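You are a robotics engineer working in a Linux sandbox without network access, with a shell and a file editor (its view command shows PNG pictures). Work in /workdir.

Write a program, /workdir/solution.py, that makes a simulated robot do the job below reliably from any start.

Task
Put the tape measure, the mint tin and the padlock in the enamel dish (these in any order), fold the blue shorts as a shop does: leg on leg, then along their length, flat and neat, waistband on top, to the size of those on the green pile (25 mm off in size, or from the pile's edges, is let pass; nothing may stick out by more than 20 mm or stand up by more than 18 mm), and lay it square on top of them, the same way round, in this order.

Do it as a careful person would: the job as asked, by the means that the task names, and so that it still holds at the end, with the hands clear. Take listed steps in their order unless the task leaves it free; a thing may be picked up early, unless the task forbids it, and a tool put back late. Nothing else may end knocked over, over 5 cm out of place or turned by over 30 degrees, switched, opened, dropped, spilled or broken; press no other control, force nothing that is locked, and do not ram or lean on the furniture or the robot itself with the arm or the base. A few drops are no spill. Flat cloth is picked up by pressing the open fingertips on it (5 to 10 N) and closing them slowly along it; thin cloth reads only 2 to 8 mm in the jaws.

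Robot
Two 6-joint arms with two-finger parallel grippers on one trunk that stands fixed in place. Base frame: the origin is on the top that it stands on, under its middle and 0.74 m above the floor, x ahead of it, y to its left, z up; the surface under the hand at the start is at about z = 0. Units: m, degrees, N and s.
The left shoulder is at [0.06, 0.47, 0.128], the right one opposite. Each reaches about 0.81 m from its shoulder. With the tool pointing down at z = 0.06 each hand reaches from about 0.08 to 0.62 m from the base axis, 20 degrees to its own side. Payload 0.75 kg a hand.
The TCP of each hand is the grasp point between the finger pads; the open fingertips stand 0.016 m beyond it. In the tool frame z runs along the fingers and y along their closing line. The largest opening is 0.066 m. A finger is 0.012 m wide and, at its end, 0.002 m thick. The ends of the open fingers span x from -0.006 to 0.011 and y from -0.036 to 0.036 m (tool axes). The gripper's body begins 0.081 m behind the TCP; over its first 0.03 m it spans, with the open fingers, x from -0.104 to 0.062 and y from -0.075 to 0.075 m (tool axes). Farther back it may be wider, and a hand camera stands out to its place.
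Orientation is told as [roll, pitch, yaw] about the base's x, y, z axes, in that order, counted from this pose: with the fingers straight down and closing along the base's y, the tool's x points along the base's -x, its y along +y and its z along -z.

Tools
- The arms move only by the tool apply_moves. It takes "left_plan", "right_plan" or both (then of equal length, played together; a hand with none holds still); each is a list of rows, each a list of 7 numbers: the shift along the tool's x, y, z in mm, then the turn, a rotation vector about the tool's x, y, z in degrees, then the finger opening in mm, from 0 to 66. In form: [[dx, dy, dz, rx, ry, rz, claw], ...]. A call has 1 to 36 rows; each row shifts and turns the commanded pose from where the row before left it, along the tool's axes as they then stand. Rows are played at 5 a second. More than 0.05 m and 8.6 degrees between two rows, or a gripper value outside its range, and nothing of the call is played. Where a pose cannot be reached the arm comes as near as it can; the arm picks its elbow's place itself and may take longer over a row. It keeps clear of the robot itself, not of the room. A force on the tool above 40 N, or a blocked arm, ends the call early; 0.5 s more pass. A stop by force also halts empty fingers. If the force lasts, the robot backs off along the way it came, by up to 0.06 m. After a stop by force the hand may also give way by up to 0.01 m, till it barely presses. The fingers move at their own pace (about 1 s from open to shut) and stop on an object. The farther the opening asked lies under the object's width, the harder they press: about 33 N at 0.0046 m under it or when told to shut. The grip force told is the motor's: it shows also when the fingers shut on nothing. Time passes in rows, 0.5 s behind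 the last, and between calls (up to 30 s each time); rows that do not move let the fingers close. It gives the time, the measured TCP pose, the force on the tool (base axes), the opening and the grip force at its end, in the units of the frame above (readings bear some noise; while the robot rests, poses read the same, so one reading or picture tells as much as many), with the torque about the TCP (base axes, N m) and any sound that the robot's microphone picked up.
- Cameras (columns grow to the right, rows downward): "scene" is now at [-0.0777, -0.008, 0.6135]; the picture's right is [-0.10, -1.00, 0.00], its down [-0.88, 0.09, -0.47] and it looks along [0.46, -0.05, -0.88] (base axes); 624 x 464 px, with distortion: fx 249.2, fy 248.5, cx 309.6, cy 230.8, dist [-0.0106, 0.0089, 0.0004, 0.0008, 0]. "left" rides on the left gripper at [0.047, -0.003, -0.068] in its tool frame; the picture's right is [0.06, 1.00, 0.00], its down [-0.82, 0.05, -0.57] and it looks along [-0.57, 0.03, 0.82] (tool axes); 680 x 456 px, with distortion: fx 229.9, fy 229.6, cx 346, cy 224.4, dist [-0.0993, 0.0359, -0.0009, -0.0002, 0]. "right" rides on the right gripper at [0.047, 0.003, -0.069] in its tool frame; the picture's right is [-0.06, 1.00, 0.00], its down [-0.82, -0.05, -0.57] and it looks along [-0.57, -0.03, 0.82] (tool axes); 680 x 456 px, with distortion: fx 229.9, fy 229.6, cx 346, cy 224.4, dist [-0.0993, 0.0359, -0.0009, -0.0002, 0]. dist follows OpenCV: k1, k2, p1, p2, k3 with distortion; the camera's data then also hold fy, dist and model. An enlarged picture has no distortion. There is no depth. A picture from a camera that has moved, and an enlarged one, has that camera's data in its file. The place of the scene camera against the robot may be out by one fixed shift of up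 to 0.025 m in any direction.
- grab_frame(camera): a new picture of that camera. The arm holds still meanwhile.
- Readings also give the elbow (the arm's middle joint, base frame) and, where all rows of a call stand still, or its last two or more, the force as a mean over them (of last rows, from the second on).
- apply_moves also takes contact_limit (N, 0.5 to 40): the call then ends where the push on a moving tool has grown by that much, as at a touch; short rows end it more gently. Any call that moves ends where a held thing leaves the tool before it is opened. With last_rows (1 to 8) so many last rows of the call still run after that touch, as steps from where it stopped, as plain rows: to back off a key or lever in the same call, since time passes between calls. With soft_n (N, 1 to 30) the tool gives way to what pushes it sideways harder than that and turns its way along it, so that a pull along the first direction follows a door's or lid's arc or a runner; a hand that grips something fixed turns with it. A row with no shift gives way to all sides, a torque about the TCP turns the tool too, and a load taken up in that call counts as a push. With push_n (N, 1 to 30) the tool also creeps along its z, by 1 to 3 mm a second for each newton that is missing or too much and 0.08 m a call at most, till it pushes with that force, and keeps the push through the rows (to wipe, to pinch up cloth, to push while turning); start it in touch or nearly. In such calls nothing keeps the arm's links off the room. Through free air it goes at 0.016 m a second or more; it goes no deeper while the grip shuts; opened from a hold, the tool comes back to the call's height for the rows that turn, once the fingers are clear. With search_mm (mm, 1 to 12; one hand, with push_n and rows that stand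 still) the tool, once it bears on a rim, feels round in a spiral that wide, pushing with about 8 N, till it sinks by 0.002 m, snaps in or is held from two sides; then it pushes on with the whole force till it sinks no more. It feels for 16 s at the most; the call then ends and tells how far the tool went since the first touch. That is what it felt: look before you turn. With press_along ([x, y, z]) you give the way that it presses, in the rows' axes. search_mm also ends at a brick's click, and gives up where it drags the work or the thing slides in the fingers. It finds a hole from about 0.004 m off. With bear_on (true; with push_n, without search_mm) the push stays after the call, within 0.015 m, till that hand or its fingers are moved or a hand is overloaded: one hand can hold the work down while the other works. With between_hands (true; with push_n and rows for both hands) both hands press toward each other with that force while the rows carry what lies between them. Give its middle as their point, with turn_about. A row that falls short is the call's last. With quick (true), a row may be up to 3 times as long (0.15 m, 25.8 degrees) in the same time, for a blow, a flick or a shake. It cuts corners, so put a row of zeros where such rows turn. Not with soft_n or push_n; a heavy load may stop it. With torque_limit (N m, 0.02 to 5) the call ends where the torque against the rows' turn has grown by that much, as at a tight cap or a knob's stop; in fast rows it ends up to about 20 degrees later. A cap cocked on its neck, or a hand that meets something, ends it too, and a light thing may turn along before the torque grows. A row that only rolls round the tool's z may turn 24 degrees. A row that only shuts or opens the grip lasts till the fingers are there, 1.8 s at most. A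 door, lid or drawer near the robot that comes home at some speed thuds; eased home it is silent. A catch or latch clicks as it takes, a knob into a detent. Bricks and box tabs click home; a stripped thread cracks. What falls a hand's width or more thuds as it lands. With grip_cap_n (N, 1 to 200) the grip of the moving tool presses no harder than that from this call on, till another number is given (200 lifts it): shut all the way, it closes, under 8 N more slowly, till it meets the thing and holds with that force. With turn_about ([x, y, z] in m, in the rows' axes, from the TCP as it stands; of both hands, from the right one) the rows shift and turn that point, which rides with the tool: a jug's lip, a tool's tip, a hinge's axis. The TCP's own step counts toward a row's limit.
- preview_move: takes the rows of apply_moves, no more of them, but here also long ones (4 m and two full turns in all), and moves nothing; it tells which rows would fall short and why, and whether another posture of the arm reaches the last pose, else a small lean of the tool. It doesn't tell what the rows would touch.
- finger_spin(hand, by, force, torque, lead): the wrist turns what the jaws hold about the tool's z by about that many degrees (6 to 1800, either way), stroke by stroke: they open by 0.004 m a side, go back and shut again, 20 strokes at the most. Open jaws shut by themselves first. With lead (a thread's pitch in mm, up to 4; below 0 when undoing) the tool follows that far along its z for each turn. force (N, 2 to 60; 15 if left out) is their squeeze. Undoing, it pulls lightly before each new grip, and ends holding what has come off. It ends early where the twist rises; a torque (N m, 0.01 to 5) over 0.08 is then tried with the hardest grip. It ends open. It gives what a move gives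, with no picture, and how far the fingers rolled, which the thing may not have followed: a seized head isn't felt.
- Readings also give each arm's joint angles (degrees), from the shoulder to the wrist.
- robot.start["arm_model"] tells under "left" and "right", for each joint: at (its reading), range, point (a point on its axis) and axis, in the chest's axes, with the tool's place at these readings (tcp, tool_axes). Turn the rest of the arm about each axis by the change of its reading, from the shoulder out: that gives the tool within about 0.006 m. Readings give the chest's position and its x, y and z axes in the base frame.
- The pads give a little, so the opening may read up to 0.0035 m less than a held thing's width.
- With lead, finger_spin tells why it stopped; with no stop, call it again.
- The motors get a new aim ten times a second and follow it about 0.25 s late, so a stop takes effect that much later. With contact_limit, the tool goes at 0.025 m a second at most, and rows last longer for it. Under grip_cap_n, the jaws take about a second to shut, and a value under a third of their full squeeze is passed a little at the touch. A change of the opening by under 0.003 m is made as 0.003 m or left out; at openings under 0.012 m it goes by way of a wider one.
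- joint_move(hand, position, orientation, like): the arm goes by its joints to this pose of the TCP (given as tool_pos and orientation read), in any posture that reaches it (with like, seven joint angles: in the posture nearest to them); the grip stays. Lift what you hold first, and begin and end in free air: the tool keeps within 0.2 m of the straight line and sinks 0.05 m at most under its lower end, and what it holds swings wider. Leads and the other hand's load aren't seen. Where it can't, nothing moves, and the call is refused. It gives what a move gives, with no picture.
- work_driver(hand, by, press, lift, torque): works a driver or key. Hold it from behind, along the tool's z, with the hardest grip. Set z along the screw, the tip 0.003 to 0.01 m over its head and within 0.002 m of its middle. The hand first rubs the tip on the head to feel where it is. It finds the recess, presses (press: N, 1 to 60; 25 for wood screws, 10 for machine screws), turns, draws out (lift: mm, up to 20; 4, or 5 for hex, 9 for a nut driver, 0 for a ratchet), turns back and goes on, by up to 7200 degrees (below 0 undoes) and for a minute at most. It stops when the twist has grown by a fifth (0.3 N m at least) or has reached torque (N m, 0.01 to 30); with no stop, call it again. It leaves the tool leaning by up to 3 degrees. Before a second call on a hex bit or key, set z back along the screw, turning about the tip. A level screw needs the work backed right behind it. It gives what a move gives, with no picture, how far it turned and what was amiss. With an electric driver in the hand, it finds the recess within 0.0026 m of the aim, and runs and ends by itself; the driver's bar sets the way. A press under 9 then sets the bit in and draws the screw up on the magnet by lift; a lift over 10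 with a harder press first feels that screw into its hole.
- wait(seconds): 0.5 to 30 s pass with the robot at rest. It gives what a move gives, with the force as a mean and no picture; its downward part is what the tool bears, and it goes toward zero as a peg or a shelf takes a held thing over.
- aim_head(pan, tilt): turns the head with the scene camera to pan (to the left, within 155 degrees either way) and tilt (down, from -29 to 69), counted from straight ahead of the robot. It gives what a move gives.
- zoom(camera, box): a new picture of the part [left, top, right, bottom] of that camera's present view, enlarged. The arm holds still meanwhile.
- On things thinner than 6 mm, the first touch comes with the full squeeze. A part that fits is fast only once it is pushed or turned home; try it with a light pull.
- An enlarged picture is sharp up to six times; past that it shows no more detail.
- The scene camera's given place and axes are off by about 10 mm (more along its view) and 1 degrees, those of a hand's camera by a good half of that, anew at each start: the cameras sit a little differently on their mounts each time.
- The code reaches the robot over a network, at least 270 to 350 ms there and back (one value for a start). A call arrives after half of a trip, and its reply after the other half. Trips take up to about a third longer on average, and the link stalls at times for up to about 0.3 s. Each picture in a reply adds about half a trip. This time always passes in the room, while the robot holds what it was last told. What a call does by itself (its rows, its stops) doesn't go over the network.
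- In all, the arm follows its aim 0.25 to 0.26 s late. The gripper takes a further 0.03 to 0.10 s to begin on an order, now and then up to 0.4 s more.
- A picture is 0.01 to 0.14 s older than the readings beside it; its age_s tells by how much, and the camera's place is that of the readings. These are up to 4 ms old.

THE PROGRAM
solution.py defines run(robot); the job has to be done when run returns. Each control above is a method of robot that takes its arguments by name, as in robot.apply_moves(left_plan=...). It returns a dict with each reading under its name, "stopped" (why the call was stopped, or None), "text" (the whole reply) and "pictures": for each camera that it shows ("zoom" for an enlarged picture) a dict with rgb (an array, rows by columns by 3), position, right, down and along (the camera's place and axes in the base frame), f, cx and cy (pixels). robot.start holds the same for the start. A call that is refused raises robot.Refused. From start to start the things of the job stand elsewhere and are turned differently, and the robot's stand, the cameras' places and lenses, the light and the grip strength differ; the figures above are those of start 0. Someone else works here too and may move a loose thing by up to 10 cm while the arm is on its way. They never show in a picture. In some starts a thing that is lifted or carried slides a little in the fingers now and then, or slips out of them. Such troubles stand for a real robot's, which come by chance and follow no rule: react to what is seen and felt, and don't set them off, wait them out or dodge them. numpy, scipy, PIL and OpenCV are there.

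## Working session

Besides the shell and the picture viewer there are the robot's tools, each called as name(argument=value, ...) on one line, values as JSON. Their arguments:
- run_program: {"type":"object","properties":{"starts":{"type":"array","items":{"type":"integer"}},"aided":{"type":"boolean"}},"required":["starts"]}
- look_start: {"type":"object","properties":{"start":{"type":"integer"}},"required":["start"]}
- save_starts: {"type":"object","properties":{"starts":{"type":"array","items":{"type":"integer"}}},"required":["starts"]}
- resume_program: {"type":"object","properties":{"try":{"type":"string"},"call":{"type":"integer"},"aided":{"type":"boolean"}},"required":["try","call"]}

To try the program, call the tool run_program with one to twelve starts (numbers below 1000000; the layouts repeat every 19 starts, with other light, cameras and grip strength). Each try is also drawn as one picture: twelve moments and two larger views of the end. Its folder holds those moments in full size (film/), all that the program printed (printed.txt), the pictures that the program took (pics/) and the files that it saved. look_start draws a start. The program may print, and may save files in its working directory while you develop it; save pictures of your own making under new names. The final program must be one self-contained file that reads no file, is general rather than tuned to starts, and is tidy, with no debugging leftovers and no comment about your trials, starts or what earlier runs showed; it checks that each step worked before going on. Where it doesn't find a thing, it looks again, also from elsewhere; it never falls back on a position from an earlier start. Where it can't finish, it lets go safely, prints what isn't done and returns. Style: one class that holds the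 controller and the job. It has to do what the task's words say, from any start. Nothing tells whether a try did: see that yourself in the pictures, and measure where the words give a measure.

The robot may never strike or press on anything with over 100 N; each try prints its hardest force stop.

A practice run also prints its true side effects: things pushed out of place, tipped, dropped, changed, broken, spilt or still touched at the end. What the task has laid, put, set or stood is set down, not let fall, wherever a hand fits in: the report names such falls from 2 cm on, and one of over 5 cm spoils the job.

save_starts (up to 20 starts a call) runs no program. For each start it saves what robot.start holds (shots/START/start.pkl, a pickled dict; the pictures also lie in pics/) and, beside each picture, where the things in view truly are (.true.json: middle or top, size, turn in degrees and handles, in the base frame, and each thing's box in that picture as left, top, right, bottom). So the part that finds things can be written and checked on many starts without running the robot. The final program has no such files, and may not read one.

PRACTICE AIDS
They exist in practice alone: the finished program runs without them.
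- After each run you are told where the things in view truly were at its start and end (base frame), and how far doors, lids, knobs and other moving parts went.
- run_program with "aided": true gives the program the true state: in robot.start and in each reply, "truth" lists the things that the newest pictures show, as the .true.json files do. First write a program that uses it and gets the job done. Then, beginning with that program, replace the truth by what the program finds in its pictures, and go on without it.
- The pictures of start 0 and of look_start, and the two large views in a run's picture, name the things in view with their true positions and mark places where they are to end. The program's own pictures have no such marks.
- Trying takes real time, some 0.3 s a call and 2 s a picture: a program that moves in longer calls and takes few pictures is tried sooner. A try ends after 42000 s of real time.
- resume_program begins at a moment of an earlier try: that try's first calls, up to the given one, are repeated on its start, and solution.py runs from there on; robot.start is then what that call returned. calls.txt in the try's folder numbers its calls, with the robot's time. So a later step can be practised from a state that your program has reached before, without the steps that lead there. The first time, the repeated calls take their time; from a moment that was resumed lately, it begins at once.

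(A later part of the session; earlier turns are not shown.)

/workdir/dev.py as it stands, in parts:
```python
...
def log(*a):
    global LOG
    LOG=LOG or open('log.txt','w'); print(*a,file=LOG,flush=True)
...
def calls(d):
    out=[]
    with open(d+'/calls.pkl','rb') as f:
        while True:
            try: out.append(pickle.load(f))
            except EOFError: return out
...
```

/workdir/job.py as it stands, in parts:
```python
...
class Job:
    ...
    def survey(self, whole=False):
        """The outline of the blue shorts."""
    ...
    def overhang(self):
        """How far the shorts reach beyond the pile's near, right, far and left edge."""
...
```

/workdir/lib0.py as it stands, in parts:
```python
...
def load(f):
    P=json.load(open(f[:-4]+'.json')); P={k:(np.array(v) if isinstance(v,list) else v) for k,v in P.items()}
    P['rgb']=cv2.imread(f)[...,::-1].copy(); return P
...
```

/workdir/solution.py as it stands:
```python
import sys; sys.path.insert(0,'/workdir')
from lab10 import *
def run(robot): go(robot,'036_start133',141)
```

```bash
cd /workdir && cat src/20_ctrl.py src/30_things.py; cat sol036.py lab10.py
```

```text
class Job:
    """The controller of both arms and the job that it does."""

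    def __init__(self, robot):
        self.robot = robot
        self.reading = robot.start
        self.aim = {h: self.pose(h) for h in HANDS}
        self.claw = {h: 1000 * self.width(h) for h in HANDS}
        self.camera_error = np.zeros(6)
        self.overview = None
        self.far_edge = None
        self.dish = None
        self.filling = {}
        self.pile = None
        self.home = None
        self.last_hold = None
        self.laid = []
        self.patience = PATIENCE
        self.front_mark = 0.013
        self.chance = np.random.default_rng(0)

    # ---- Arms ----

    def pose(self, hand):
        turn = Rot.from_euler("xyz", self.reading[hand + "_orientation"], degrees=True)
        return np.array(self.reading[hand + "_tool_pos"]), turn.as_matrix() @ FINGERS_DOWN

    def width(self, hand):
        return self.reading[hand + "_grip_width"]

    @staticmethod
    def outward(hand, point):
        return bearing(np.asarray(point)[:2] - SHOULDER[hand][:2])

    def natural(self, hand, point, lean=0.0):
        out = self.outward(hand, point)
        return tool_axes(out, lean, out)

    @staticmethod
    def joints(hand, point, axes):
        """Joint angles in radians, counted from the arm stretched straight up."""
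        wrist = point - WRIST * axes[:, 2] - SHOULDER[hand]
        span = np.clip(np.linalg.norm(wrist), 0.05, UPPER_ARM + FOREARM - 1e-6)
        elbow = np.pi - np.arccos((UPPER_ARM ** 2 + FOREARM ** 2 - span ** 2) / (2 * UPPER_ARM * FOREARM))
        lift = np.arctan2(np.hypot(*wrist[:2]), wrist[2]) - np.arcsin(FOREARM * np.sin(elbow) / span)
        swing = np.arctan2(wrist[1], wrist[0])
        m = Rot.from_euler("ZY", [swing, lift + elbow]).as_matrix().T @ axes
        return np.array([swing, lift, elbow, np.arctan2(m[1, 2], m[0, 2]),
                         np.arccos(np.clip(m[2, 2], -1, 1)), np.arctan2(m[2, 1], -m[2, 0])])

    @staticmethod
    def slack(hand, point, axes):
        """How much farther the arm could stretch in this pose."""
        return UPPER_ARM + FOREARM - 0.010 - np.linalg.norm(point - WRIST * axes[:, 2] - SHOULDER[hand])

    @staticmethod
    def pitched(yaw, pitch, roll=0.0):
        return tool_axes(yaw, pitch, yaw) @ Rot.from_euler("x", roll, degrees=True).as_matrix()

    def lean_to_reach(self, hand, point, yaw, most_pitch):
        """The least pitch about the closing line, and roll across it, that reach a point."""
        leans = sorted(((pitch, roll) for pitch in range(-most_pitch, most_pitch + 1, 4) for roll in range(-20, 21, 2)),
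                       key=lambda lean: abs(lean[0]) + 6 * abs(lean[1]))
        return next((lean for lean in leans if self.slack(hand, point, self.pitched(yaw, *lean)) > 0), None)

    def play(self, paths, **options):
        """Send paths of (point, axes, claw) as rows; False if the robot stopped them."""
        for first in range(0, len(next(iter(paths.values()))), 36):
            plans = {}
            for hand, path in paths.items():
                plans[hand + "_plan"] = rows = []
                for point, axes, claw in path[first:first + 36]:
                    last, last_axes = self.aim[hand]
                    turn = Rot.from_matrix(last_axes.T @ axes).as_rotvec(degrees=True)
                    row = [*(1000 * (point - last) @ last_axes), *turn, np.clip(claw, 0, 66)]
                    rows.append([float(v) for v in row])
                    self.aim[hand], self.claw[hand] = (point, axes), claw
            self.reading = self.robot.apply_moves(**plans, **options)
            if self.reading["stopped"] or "out of reach" in self.reading["text"]:
                for hand in paths:
                    self.aim[hand] = self.pose(hand)
                return False
        return True

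    def move(self, *legs, **options):
        """Go through legs of {hand: (point, axes, claw)}, where None keeps a value.

        A leg may also give its "speed" and its least number of "rows".
        """
        hands = [h for h in HANDS if any(h in leg for leg in legs)]
        state = {h: (*self.aim[h], self.claw[h]) for h in hands}
        paths = {h: [] for h in hands}
        for leg in legs:
            goal = {h: [old if new is None else np.asarray(new, float)
                        for old, new in zip(state[h], leg.get(h, [None] * 3))] for h in hands}
            turn = {h: Rot.from_matrix(goal[h][1] @ state[h][1].T).as_rotvec() for h in hands}
            rows = leg.get("rows", 1)
            for h in hands:
                rows = max(rows, np.linalg.norm(goal[h][0] - state[h][0]) / (leg.get("speed", 0.2) * ROW_S),
                           np.degrees(np.linalg.norm(turn[h])) / 7)
            for t in np.linspace(0, 1, int(np.ceil(rows)) + 1)[1:]:
                for h in hands:
                    point, axes, claw = state[h]
                    point, axes = point + t * (goal[h][0] - point), Rot.from_rotvec(t * turn[h]).as_matrix() @ axes
                    point = point + min(self.slack(h, point, axes), 0) * unit(point - WRIST * axes[:, 2] - SHOULDER[h])
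                    paths[h].append((point, axes, claw + t * (goal[h][2] - claw)))
            state = goal
        return self.play(paths, **options)

    def step(self, hand, point=None, axes=None, claw=None, **leg):
        return self.move({hand: (point, axes, claw), **leg})

    def rest_pose(self, hand):
        point = np.array([0.22, 0.66, 0.24] if hand == "left" else [0.30, -0.52, 0.30])
        return point, tool_axes(-30 * SIDE[hand])

    def leaving(self, hands):
        """The legs in which the hands let go of any cloth and rise."""
        loosen = {h: (None, None, 36) for h in hands if self.claw[h] == 0}
        rise = {h: (at(self.aim[h][0], max(self.aim[h][0][2], 0.13)), None, None) for h in hands}
        return [loosen, rise] if loosen else [rise]

    def park(self, *hands):
        """Raise the hands and take them out of the scene camera's view of the table."""
        self.move(*self.leaving(hands))
        for hand in hands:
            point, axes = self.rest_pose(hand)
            turn = Rot.from_matrix(axes @ FINGERS_DOWN).as_euler("xyz", degrees=True)
            try:
                self.reading = self.robot.joint_move(hand=hand, position=point.tolist(), orientation=turn.tolist(),
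                                                     like=REST_POSTURE[hand])
                self.aim[hand] = self.pose(hand) if self.reading["stopped"] else (point, axes)
            except self.robot.Refused:
                self.step(hand, point, axes)

    # ---- Cameras ----

    def picture(self, raw, scene=True):
        """A picture with its camera model, corrected by the calibration."""
        error = self.camera_error if scene else np.zeros(6)
        axes = np.array([raw["right"], raw["down"], raw["along"]], float)
        return {"raw": raw, "position": raw["position"] + error[:3],
                "axes": Rot.from_rotvec(error[3:]).apply(axes),
                "focal": np.array([raw["f"], raw.get("fy", raw["f"])]),
                "centre": np.array([raw["cx"], raw["cy"]]), "dist": raw.get("dist", np.zeros(5))}

    def balanced(self, pic):
        """Add the picture's colours, scaled so that the table in it is white."""
        rgb = cv2.GaussianBlur(pic["raw"]["rgb"].astype(np.float32), (0, 0), 0.8)
        sample = rgb[::3, ::3].reshape(-1, 3)
        least = sample.min(1)
        pale = (least > 0.7 * np.percentile(least, 97)) & (sample.max(1) < 250)
        pic["rgb"] = rgb / np.maximum(np.median(sample[pale] if pale.any() else sample, axis=0), 1)
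        return pic

    def frame(self, camera):
        raw = self.robot.grab_frame(camera=camera)["pictures"][camera]
        return self.balanced(self.picture(raw, camera == "scene"))

    def look(self, centre, half_x, half_y):
        """An enlarged scene picture of the level rectangle around a point."""
        corners = [np.add(centre, (a * half_x, b * half_y, 0)) for a in (-1, 1) for b in (-1, 1)]
        pixels = project(self.overview, corners)
        size = np.array(self.overview["raw"]["rgb"].shape[1::-1])
        low = np.clip(pixels.min(0), 0, size - 40)
        high = np.clip(pixels.max(0), low + 40, size)
        reply = self.robot.zoom(camera="scene", box=[int(v) for v in (*low, *high)])
        return self.balanced(self.picture(reply["pictures"]["zoom"]))

    def sight_fingertip(self, hand):
        """The picture, place and pixel of the shut fingers' outermost corner, if it shows clearly."""
        point, axes = self.pose(hand)
        pic = self.look(point, 0.10, 0.11)
        bright = pic["rgb"].max(2)
        dark = (bright < 1.5 * np.percentile(bright, 12)).astype(np.uint8)
        shapes = outlines(cv2.morphologyEx(dark, cv2.MORPH_OPEN, np.ones((3, 3))))
        if not shapes:
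            return None
        corners = np.array([point + axes @ (x, y, TIP) for x in (-0.006, 0.006) for y in (-0.002, 0.002)])
        pixels = project(pic, corners)
        along = unit(pixels.mean(0) - project(pic, point)[0])
        scale = pic["focal"][0] / np.linalg.norm(point - pic["position"])
        edge = shapes[0][np.linalg.norm(shapes[0] - pixels.mean(0), axis=1) < 0.06 * scale]
        if not len(edge):
            return None
        reach = edge @ along
        pixel = edge[reach > reach.max() - 0.0007 * scale].mean(0)
        ring = pixel + 0.010 * scale * np.array([heading(a) for a in range(0, 360, 6)])
        around = ndimage.map_coordinates(bright, ring.T[::-1], order=1, mode="nearest")
        if not 0.08 < np.mean(around < 1.8 * np.percentile(bright, 12)) < 0.36:
            return None
        return pic["raw"], corners[np.argmax(pixels @ along)], pixel

    def calibrate(self):
        """Find where the scene camera truly is, from the fingertips at known places."""
        self.reading = self.robot.aim_head(pan=5, tilt=52)
        self.overview = self.frame("scene")
        spots = [(0.45, 0.16, 0.125, 0), (0.50, 0.42, 0.09, 0), (0.33, 0.36, 0.11, 0), (0.12, 0.17, 0.125, 38),
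                 (0.40, 0.25, 0.15, 0), (0.42, 0.48, 0.12, 0), (0.14, 0.24, 0.14, 30)]
        sightings = []

        def misses(error):
            self.camera_error = error
            seen = [on_plane(self.picture(raw), pixel, p[2])[0] - p[:2] for raw, p, pixel in sightings]
            return np.r_[np.ravel(seen) / 0.003, error / 0.015]

        for count, (x, y, z, lean) in enumerate(spots, 1):
            places = {h: np.array([x, y * SIDE[h], z]) for h in HANDS}
            self.move({h: (p, self.natural(h, p, lean), 0) for h, p in places.items()})
            sightings += filter(None, [self.sight_fingertip(h) for h in HANDS])
            if count >= 4:
                fit = least_squares(misses, np.zeros(6), loss="soft_l1")
                agreeing = np.sum(np.linalg.norm(misses(fit.x)[:-6].reshape(-1, 2), axis=1) < 2.5)
                if agreeing >= 7:
                    break
        if agreeing < 4:
            raise Unfinished("the scene camera could not be calibrated")
        self.park(*HANDS)
        self.overview = self.frame("scene")
        self.far_edge = self.find_far_edge()

    def find_far_edge(self):
        xs, ys = np.arange(0.45, 0.85, 0.002), np.arange(-0.45, 0.6, 0.02)
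        pixels = project(self.overview, [(x, y, 0) for x in xs for y in ys])
        pale = ndimage.map_coordinates(self.overview["rgb"].min(2), pixels.T[::-1], order=1, mode="nearest")
        profile = np.percentile(pale.reshape(len(xs), -1), 70, axis=1)
        return xs[np.argmin(np.gradient(ndimage.gaussian_filter1d(profile, 2)))]

    # ---- The small things ----

    @staticmethod
    def fit_box(pic, outline, size, radius, floor=0.0):
        """Middle, turn and misfit of the lying rounded box whose silhouette has this outline."""
        angles = np.arange(0, 360, 7.5)
        ways = heading(angles).T
        reach = np.minimum(*[(on_plane(pic, outline, floor + z) @ ways.T).max(0)
                             for z in (0.002, size[2] - 0.001)])
        fits = []
        for yaw in range(0, 180, 2):
            model = np.abs(heading(angles - yaw)).T @ (np.array(size[:2]) / 2 - radius) + radius
            middle = 2 * (reach - model) @ ways / len(ways)
            rest = reach - model - ways @ middle
            fits.append((np.hypot(rest.std(), 0.5 * rest.mean()), yaw, middle))
        misfit, yaw, middle = min(fits, key=lambda fit: fit[0])
        return middle, yaw, misfit

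    @staticmethod
    def shackle_turn(pic, middle, yaw):
        """The padlock's turn, such that its shackle points a quarter turn further on."""
        patch = [(a, b) for a in np.linspace(-0.012, 0.012, 13) for b in np.linspace(0.026, 0.042, 9)]
        colour = pic["rgb"].max(2) - pic["rgb"].min(2)
        detail = ndimage.gaussian_gradient_magnitude(pic["rgb"][..., 1], 1.0)
        detail[ndimage.maximum_filter(colour, 7) > 0.25] = 0

        def steel(turn):
            pixels = project(pic, [at(p, 0.008) for p in middle + turned(patch, turn)])
            return np.median(ndimage.map_coordinates(detail, pixels.T[::-1], order=1))

        return max((yaw + quarter for quarter in range(0, 360, 90)), key=steel)

    @staticmethod
    def inset(points, dish):
        """How far inside the dish's rim these points lie."""
        return (np.array(DISH_SIZE[:2]) / 2 - np.abs(turned(points - dish[0], -dish[1]))).min(-1)

    def boxes(self, pic, name, dish):
        """Matches for a thing outside the dish, the best first."""
        colour, size, radius = LOOKS[name]
        mask = colour_mask(pic["rgb"], colour)
        fits = []
        for outline in outlines(mask)[:30]:
            middle, yaw, misfit = self.fit_box(pic, outline, size, radius)
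            inside = cv2.fillPoly(np.zeros_like(mask), [cv2.convexHull(outline)], 1) > 0
            labelled = mask[inside].mean() < 0.84
            if (0 < middle[0] < self.far_edge and abs(middle[1]) < 0.6 and misfit < 0.2 * size[0]
                    and (colour != "yellow" or labelled == (name == "tape measure"))
                    and (dish is None or self.inset(middle, dish) < 0.014)):
                fits.append((middle, yaw, misfit / size[0]))
        return sorted(fits, key=lambda fit: fit[2])

    def locate(self, name, dish=None):
        """Search the table for a thing and measure its middle and turn in a close picture."""
        for attempt, (side, tolerance) in enumerate([(-0.28, 0.06), (-0.28, 0.2), (0.2, 0.2)]):
            if attempt == 1:
                self.step("right", (0.20, -0.58, 0.36))
            for rough, _, _ in self.boxes(self.look((0.38, side, 0), 0.30, 0.32), name, dish)[:2]:
                pic = self.look(at(rough, 0), 0.12, 0.12)
                for middle, yaw, misfit in self.boxes(pic, name, dish)[:1]:
                    if misfit < tolerance:
                        return middle, self.shackle_turn(pic, middle, yaw) if name == "padlock" else yaw
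        for point in [(0.50, -0.35, 0.18), (0.50, -0.15, 0.18), (0.32, -0.18, 0.18), (0.34, -0.47, 0.18)]:
            self.step("right", point, self.natural("right", point, 5))
            pic = self.frame("right")
            for middle, yaw, _ in self.boxes(pic, name, dish)[:1]:
                return middle, self.shackle_turn(pic, middle, yaw) if name == "padlock" else yaw
        raise Unfinished(f"the {name} was not found")

    def inspect_dish(self, last_yaw):
        """The dish's middle and turn, and the area that each colour covers in it."""
        middle, yaw = self.locate("dish")
        dish = middle, last_yaw + wrap(yaw - last_yaw, 180)
        pic = self.look(at(middle, 0), 0.12, 0.12)
        covered = {}
        for colour in ("yellow", "mint"):
            shapes = [on_plane(pic, outline, 0.015) for outline in outlines(colour_mask(pic["rgb"], colour))]
            covered[colour] = sum(area(s) for s in shapes if self.inset(s.mean(0), dish) > 0.014)
        return dish, covered

    def still_below(self, name, middle):
        """Whether the right hand's camera sees the thing where it was measured."""
        pic = self.frame("right")
        colour, size, radius = LOOKS[name]
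        places = [self.fit_box(pic, outline, size, radius)[0]
                  for outline in outlines(colour_mask(pic["rgb"], colour))[:3]]
        return any(np.linalg.norm(place - middle) < 0.025 for place in places)

    def centre_over(self, hand, point):
        """Take out the sideways error that the joints' friction leaves; gives the shift."""
        shift = at(point - self.pose(hand)[0], 0)
        self.step(hand, self.aim[hand][0] + shift)
        return at(self.aim[hand][0] - point, 0)

    def plan_grip(self, name, middle, yaw, dish, slot, slot_yaw):
        """The tool's axes for taking a thing and for setting it down."""
        out, slot_out = self.outward("right", middle), self.outward("right", slot)
        choices = []
        for extra in range(0, 360, 90 if name == "tape measure" else 180):
            take = out + wrap(yaw + 90 + extra - out)
            lean = self.lean_to_reach("right", at(middle, 0.055), take, 20)
            if lean is None:
                continue
            fingers = middle + np.outer([-0.036, 0.036], heading(take + 90))
            cost = 1e4 * max(0, 0.012 + self.inset(fingers, dish).max()) + 10 * abs(lean[1])
            for flip in [extra] if name == "padlock" else [0, 180]:
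                put = slot_out + wrap(slot_yaw + 90 + flip - slot_out)
                choices.append((cost + max(abs(take - out), abs(put - slot_out)), take, put, *lean))
        if not choices:
            raise Unfinished(f"the {name} is out of reach")
        return min(choices)[1:]

    def carry_to_dish(self, name, middle, yaw, dish):
        """One try at moving a thing to its place in the dish."""
        hand = "right"
        along, across, slot_yaw = SLOTS[name]
        slot = dish[0] + turned((along, across), dish[1])
        take, put, pitch, roll = self.plan_grip(name, middle, yaw, dish, slot, dish[1] + slot_yaw)
        opening = min(66, 1000 * LOOKS[name][1][0] + 22)
        grip = TIP + 0.003 + opening / 2000 * abs(np.sin(np.radians(roll)))
        high = grip + 0.040
        out = self.outward(hand, middle)
        nearer = -heading(out) * np.clip(0.05 - self.slack(hand, at(middle, 0.055), self.pitched(take, pitch, roll)), 0, 1)
        self.move({hand: (at(middle + 1.5 * nearer, 0.14), self.pitched((out + take) / 2, 0), opening)},
                  {hand: (at(middle + 0.5 * nearer, 0.10), self.pitched(take, pitch, roll), None)},
                  {hand: (at(middle, 0.055), None, None)})
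        shift = self.centre_over(hand, at(middle, 0))
        if not self.still_below(name, middle):
            return
        if not self.step(hand, at(middle, grip) + shift, speed=0.06) or self.pose(hand)[0][2] > grip + 0.011:
            return
        self.step(hand, claw=0, rows=4)
        if self.width(hand) < 0.012:
            self.step(hand, claw=opening)
            return
        carried = self.move({hand: (at(middle + 0.1 * nearer, high + 0.012), None, None), "speed": 0.1},
                            {hand: (at((middle + slot) / 2, high + 0.004), self.pitched((take + put) / 2, pitch), None)},
                            {hand: (at(slot, high), self.pitched(put, pitch), None), "speed": 0.12})
        if carried:
            shift = self.centre_over(hand, at(slot, 0))
            if self.width(hand) > 0.012:
                self.step(hand, at(slot, grip + DISH_FLOOR - 0.001) + shift, speed=0.06)
        self.step(hand, claw=1000 * self.width(hand) + 8, rows=2)

    def fill_dish(self):
        """Move each thing, again if need be, until it shows in the dish."""
        dish, covered = self.inspect_dish(0)
        for name in SLOTS:
            colour, size, _ = LOOKS[name]
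            enough = covered[colour] + 0.6 * size[0] * size[1]
            for _ in range(6):
                self.carry_to_dish(name, *self.locate(name, dish), dish)
                self.park("right")
                dish, covered = self.inspect_dish(dish[1])
                if covered[colour] > enough:
                    break
            else:
                raise Unfinished(f"the {name} could not be put in the dish")
        self.dish, self.filling = dish, covered

    def check_dish(self):
        covered = self.inspect_dish(self.dish[1])[1]
        if any(covered[colour] < 0.75 * full for colour, full in self.filling.items()):
            raise Unfinished("one of the things has left the dish")

import sys; sys.path.insert(0,'/workdir')
from dev import *
import job
STARTS=[133,134,135,137,138,139,141,142,145,147,150,151]
SLIP=(135,); REDO=(133,141,147)
class Stop(Exception): pass
class Dev(Job):
    def overhang(s):
        o=super().overhang(); log('== overhang','held' if s.holds('left') else 'free',o); return o
    def fold_across(s,e,p):
        log('== strip',p,round(fit_shape(e,LEG_ON_LEG)[1],3),'pile',s.pile); super().fold_across(e,p)
    def smooth(s,spots):
        s.park('left'); log('== before smoothing'); s.survey(); super().smooth(spots)
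    def side_view(s):
        p=at(placed((.14,.44),s.pile),.085); a=s.pitched(-90+s.pile[1]+10,45)
        s.move({'left':(p+.08*UP,a,66)},{'left':(p,a,66)}); s.robot.zoom(camera='left',box=[150,110,530,340]); s.park('left')
    def stack(s):
        ok=super().stack(); log('== accepted',ok); s.side_view()
        if s.redo==1: s.redo=2; return False
        return ok
    def survey(s,whole=False):
        e=super().survey(whole)
        if not whole: log('  area %.2f flat %.3f strip %.3f'%(area(e)/area(FLAT),fit_shape(e,FLAT)[1],fit_shape(e,LEG_ON_LEG)[1]))
        return e
    def spread(s,*a,**k):
        if time.time()-s.robot.t0>2500 or s.redo>3: raise Stop('time')
        super().spread(*a,**k); log('  hold',s.last_hold,[t for _,t in s.laid])
    def shake_out(s,e):
        if s.redo: s.redo+=1
        log('  hold SHAKE'); super().shake_out(e)
        if s.redo: s.redo=9
    def stretch(s,*legs):
        if s.slip and len(legs)==3: s.slip=0; s.step('right',claw=30); raise Setback('forced slip')
        super().stretch(*legs)
    def hang(s):
        d=super().hang(); log('  span %.3f drop %.2f'%(s.span(),d)); return d
    def let_go(s):
        if sys.exc_info()[1]: log('  setback',sys.exc_info()[1])
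        super().let_go()
trace(Dev,'find_waistband','wide_grips','end_grips','corner_grips','seam_ends','plan_push','side_lane','front_sign','push_pile')
def run(robot):
    j=make(Dev,robot); j.slip=j.start_no in SLIP; j.redo=int(j.start_no in REDO)
    try:
        try: j.run()
        except Stop as e: log('STOP',e); print('STOP',e); j.check_dish()
    except Exception: log(traceback.format_exc()); print(traceback.format_exc()[-300:])
import sys; sys.path.insert(0,'/workdir')
from dev import *
from sol036 import Dev,Stop
class Lab(Dev):
    def view(s,p,yaw=-80):
        a=s.pitched(yaw,45); p=np.array(p)
        s.move({'left':(p+.08*UP,a,66)},{'left':(p,a,66)}); s.robot.zoom(camera='left',box=[100,90,580,360]); s.park('left')
    def smooth(s,spots):
        s.park('left'); log('== before smoothing'); s.survey(); s.view((.36,.27,.06))
        Job.smooth(s,spots[:1]); s.survey(); Job.smooth(s,spots[1:]); s.view((.36,.27,.06))
def go(robot,d,n,cls=Lab):
    j=resume(cls,robot,d,n); j.slip=j.redo=0
    try:
        for _ in range(2): j.advance()
    except Exception: log(traceback.format_exc()); print(traceback.format_exc()[-300:])
```

```bash
cd /workdir; cat dev.py; cat t_meas.py
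```

```text
"""dev wrapper: logs calls, truth and method results"""
import sys, time, pickle, numpy as np, functools, traceback, os
np.set_printoptions(precision=4,suppress=True,linewidth=220,legacy='1.25')
from job import *
class Spy:
    def __init__(s,robot):
        s._r=robot; s.Refused=robot.Refused; s.start=robot.start; s.t0=time.time(); s.n=0; s.truth={}; s.f=open('calls.pkl','wb'); s.job=None; s.t=0
        s._truth(s.start)
    def _truth(s,r):
        for t in r.get('truth',[]):
            if t['name']!='folded green shorts' or t['centre'][2]>.016: s.truth[t['name']]=t
    def __getattr__(s,name):
        def call(**kw):
            r=getattr(s._r,name)(**kw); s.n+=1; s._truth(r); s.t=r.get('time',s.t)
            pics=sorted(p for p in os.listdir('pics') if p.endswith('png')) if r['pictures'] else []
            pickle.dump(dict(n=s.n,name=name,kw=kw,reply={k:v for k,v in r.items() if k!='pictures'},aim=dict(s.job.aim),state={k:v for k,v in vars(s.job).items() if k not in("robot","reading","overview")},pic=pics[-1] if pics else None,cam=s.job.camera_error),s.f); s.f.flush()
            who=[f.name for f in traceback.extract_stack() if f.filename.endswith(('job.py','solution.py')) and f.name not in('move','play','step','look','frame')][-1]
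            if name=='apply_moves':
                for h in HANDS:
                    if h+'_plan' in kw:
                        p=np.array(r[h+'_tool_pos'])
                        log(f"#{s.n} {r['time']:.1f}|{time.time()-s.t0:.0f} {who} {h[0]} p={np.round(p,3)} e={np.round((p-s.job.aim[h][0])*1000)} F={r[h+'_contact_force']} w={r[h+'_grip_width']*1000:.1f}",r['stopped'] or '')
            elif pics:
                t=s.truth.get('blue shorts'); s.pic=pics[-1]
                log(f"#{s.n} {who} {pics[-1]}",(t['own_corners'],t['neck'],t['lies_open'],t['top_z']) if t and t['top_z']!=.089 else '')
            return r
        return call
LOG=None
def log(*a):
    global LOG
    LOG=LOG or open('log.txt','w'); print(*a,file=LOG,flush=True)
def trace(cls,*names):
    for n in names:
        def w(f,n=n):
            @functools.wraps(f)
            def g(self,*a,**k):
                r=f(self,*a,**k); log('  >',n,[x for x in a if isinstance(x,str)],str(r)[:300].replace('\n',' ')); return r
            return g
        setattr(cls,n,w(getattr(cls,n)))
def make(cls,robot):
    spy=Spy(robot); j=cls(spy); spy.job=j; j.start_no=int(os.getcwd().split('start')[-1].split('_')[0]); return j
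def calls(d):
    out=[]
    with open(d+'/calls.pkl','rb') as f:
        while True:
            try: out.append(pickle.load(f))
            except EOFError: return out
def resume(cls,robot,d,n):
    j=make(cls,robot); j.robot.n=n; c=[c for c in calls('/workdir/runs/'+d) if c['n']==n][0]
    vars(j).update(c['state'])
    if c['name']=='joint_move': h=c['kw']['hand']; j.aim[h]=j.rest_pose(h)
    j.overview=j.frame('scene'); return j
import sys,glob,re
from dev import *
for d in sorted(sum([glob.glob(f'runs/{a}_*') for a in sys.argv[1:]],[])):
    L=open(d+'/log.txt').read(); C={c['n']:c for c in calls(d)}
    for m in re.finditer(r'#(\d+) overhang.*\n(.*)',L):
        c=C[int(m[1])]; T=c['reply'].get('truth')
        if not T: continue
        b=[t for t in T if 'blue' in t['name']][0]; g=max([t for t in T if 'green' in t['name']],key=lambda t:t['centre'][2])
        pass
        P=(np.array(g['centre'][:2])-turned((.139,.1585),g['yaw']-90),g['yaw']-90); f=lambda p:(1000*within(np.array(p)[...,:2],P)).round().astype(int).tolist()
        e=c['state']['pile']; lo=np.array(f(b['corners']+b['own_corners']))
        print(d[5:8],d[14:],'top',b['top_z'],'box',lo.min(0),lo.max(0)-(278,317),'own',f(b['own_corners']),'mid',f(b['centre']),'est',f(placed((.139,.1585),e))-np.array([139,158]),round(e[1]-P[1]),m[2][11:])
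```

```bash
cd /workdir && python3 -c "
import json,glob
f=sorted(glob.glob('shots/0/pics/*scene*.true.json'))[0]
d=json.load(open(f))
for t in (d if isinstance(d,list) else d.get('things',d)):
    print(json.dumps(t)[:900])
"; ls runs | tail -15; tail -5 runs/037*/printed.txt
```

```text
{"name": "tape measure", "centre": [0.599, -0.27, 0.01], "size": [0.049, 0.046, 0.02], "yaw": 73.0, "tilt": 0, "foot_top_z": [0.0, 0.02], "box": [355, 126, 370, 141]}
{"name": "pocket dish", "top": [0.31, -0.36, 0.004], "size": [0.119, 0.154], "yaw": 90.0}
{"name": "mint tin", "centre": [0.535, -0.19, 0.009], "size": [0.058, 0.036, 0.018], "yaw": -136.0, "tilt": 0, "foot_top_z": [0.0, 0.018], "box": [332, 140, 351, 156]}
{"name": "padlock", "centre": [0.454, -0.405, 0.008], "size": [0.036, 0.06, 0.016], "yaw": -123.0, "tilt": 0, "foot_top_z": [0.0, 0.016], "box": [403, 156, 418, 172]}
{"name": "blue shorts", "centre": [0.348, 0.095, 0.029], "corners": [[0.424, -0.017, 0.001], [0.463, 0.175, 0.001], [0.296, 0.211, 0.012], [0.236, -0.01, 0.01]], "top_z": 0.089, "own_corners": [[0.425, 0.04, 0.008], [0.425, 0.157, 0.001], [0.272, 0.11, 0.002], [0.384, 0.003, 0.005]], "lies_open": 0.2, "neck": [0.278, 0.004, 0.002], "box": [206, 163, 299, 237]}
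{"name": "folded green shorts", "centre": [0.416, 0.495, 0.024], "size": [0.317, 0.278, 0.016], "yaw": 107.0, "tilt": 0, "foot_top_z": [0.016, 0.032], "box": [53, 142, 177, 228]}
{"name": "folded green shorts", "centre": [0.422, 0.498, 0.008], "size": [0.317, 0.278, 0.016], "yaw": 105.0, "tilt": 0, "foot_top_z": [-0.003, 0.018], "box": [56, 148, 176, 234]}
{"name": "enamel dish", "centre": [0.31, -0.36, 0.013], "size": [0.125, 0.16, 0.025], "yaw": 90.0, "tilt": 0, "foot_top_z": [0.0, 0.025], "box": [385, 175, 441, 226]}
035_start130
035_start132
036_start133
036_start134
036_start135
036_start137
036_start138
036_start139
036_start141
036_start142
036_start145
036_start147
036_start150
036_start151
037_start133
```

```bash
cd /workdir && export OMP_NUM_THREADS=1 && cat > t_z.py <<'E'
import sys,glob,re
from dev import *
for d in sorted(sum([glob.glob(f'runs/{a}_*') for a in sys.argv[1:]],[])):
    L=open(d+'/log.txt').read(); C={c['n']:c for c in calls(d)}
    def b(n):
        T=[t for t in C[n]['reply'].get('truth',[]) if 'blue' in t['name']]; return T[0] if T else None
    def f(n):
        t=b(n); return t and '%d top %d mid %d own %s neck %d'%(n,1000*t['top_z'],1000*t['centre'][2],[int(1000*p[2]) for p in t['own_corners']],1000*t['neck'][2])
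    fl=[int(m[1]) for m in re.finditer(r'#(\d+) front_sign',L)]
    st=[int(m[1]) for m in re.finditer(r'#(\d+) survey.*\n.*\n== strip',L)]
    pk=[int(m[1]) for m in re.finditer(r'#(\d+) overhang.*\n== overhang free',L)]
    if pk: print(d[5:8],d[14:],'| flat',f(fl[-1]),'| strip',f(st[-1]) if st else None,'| packet',f(pk[-1]))
E
python3 t_z.py 034 035 037
```

```text
035 115 | flat 305 top 31 mid 4 own [12, 6, 9, 21] neck 16 | strip 332 top 35 mid 7 own [27, 3, 8, 15] neck 21 | packet 350 top 65 mid 42 own [33, 57, 40, 48] neck 53
035 116 | flat 114 top 35 mid 4 own [9, 22, 10, 16] neck 11 | strip 141 top 29 mid 7 own [29, 8, 8, 16] neck 2 | packet 161 top 70 mid 44 own [33, 42, 47, 66] neck 40
035 117 | flat 124 top 34 mid 4 own [15, 9, 7, 10] neck 2 | strip 153 top 31 mid 7 own [16, 0, 4, 24] neck 2 | packet 175 top 75 mid 44 own [33, 28, 48, 73] neck 34
035 121 | flat 129 top 27 mid 4 own [15, 15, 10, 13] neck 7 | strip 151 top 35 mid 7 own [35, 14, 9, 17] neck 2 | packet 185 top 68 mid 41 own [34, 40, 26, 52] neck 8
035 122 | flat 108 top 26 mid 4 own [17, 15, 9, 10] neck 2 | strip 135 top 34 mid 7 own [34, 12, 5, 32] neck 2 | packet 157 top 74 mid 43 own [33, 17, 34, 70] neck 33
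035 125 | flat 152 top 28 mid 4 own [12, 14, 12, 16] neck 7 | strip 179 top 31 mid 7 own [16, 13, 12, 24] neck 4 | packet 209 top 72 mid 44 own [16, 9, 45, 52] neck 38
035 126 | flat 253 top 27 mid 4 own [11, 13, 8, 16] neck 7 | strip 280 top 30 mid 7 own [24, 16, 8, 18] neck 18 | packet 294 top 68 mid 43 own [34, 47, 41, 53] neck 49
035 127 | flat 116 top 27 mid 4 own [7, 14, 13, 11] neck 2 | strip 143 top 36 mid 7 own [25, 5, 10, 23] neck 9 | packet 163 top 80 mid 43 own [33, 44, 35, 75] neck 44
035 129 | flat 115 top 27 mid 4 own [7, 5, 12, 16] neck 2 | strip 142 top 37 mid 7 own [24, 5, 11, 30] neck 2 | packet 162 top 74 mid 44 own [34, 22, 48, 72] neck 34
035 130 | flat 139 top 29 mid 4 own [3, 15, 15, 17] neck 12 | strip 166 top 28 mid 7 own [26, 15, 14, 24] neck 4 | packet 180 top 62 mid 43 own [33, 41, 48, 60] neck 37
035 132 | flat 149 top 28 mid 4 own [8, 15, 6, 11] neck 8 | strip 178 top 35 mid 7 own [33, 10, 8, 20] neck 5 | packet 192 top 83 mid 44 own [33, 44, 34, 64] neck 36
037 133 | flat 146 top 26 mid 3 own [6, 15, 19, 7] neck 2 | strip 196 top 32 mid 7 own [21, 13, 11, 25] neck 4 | packet 210 top 71 mid 43 own [33, 43, 49, 61] neck 40
```

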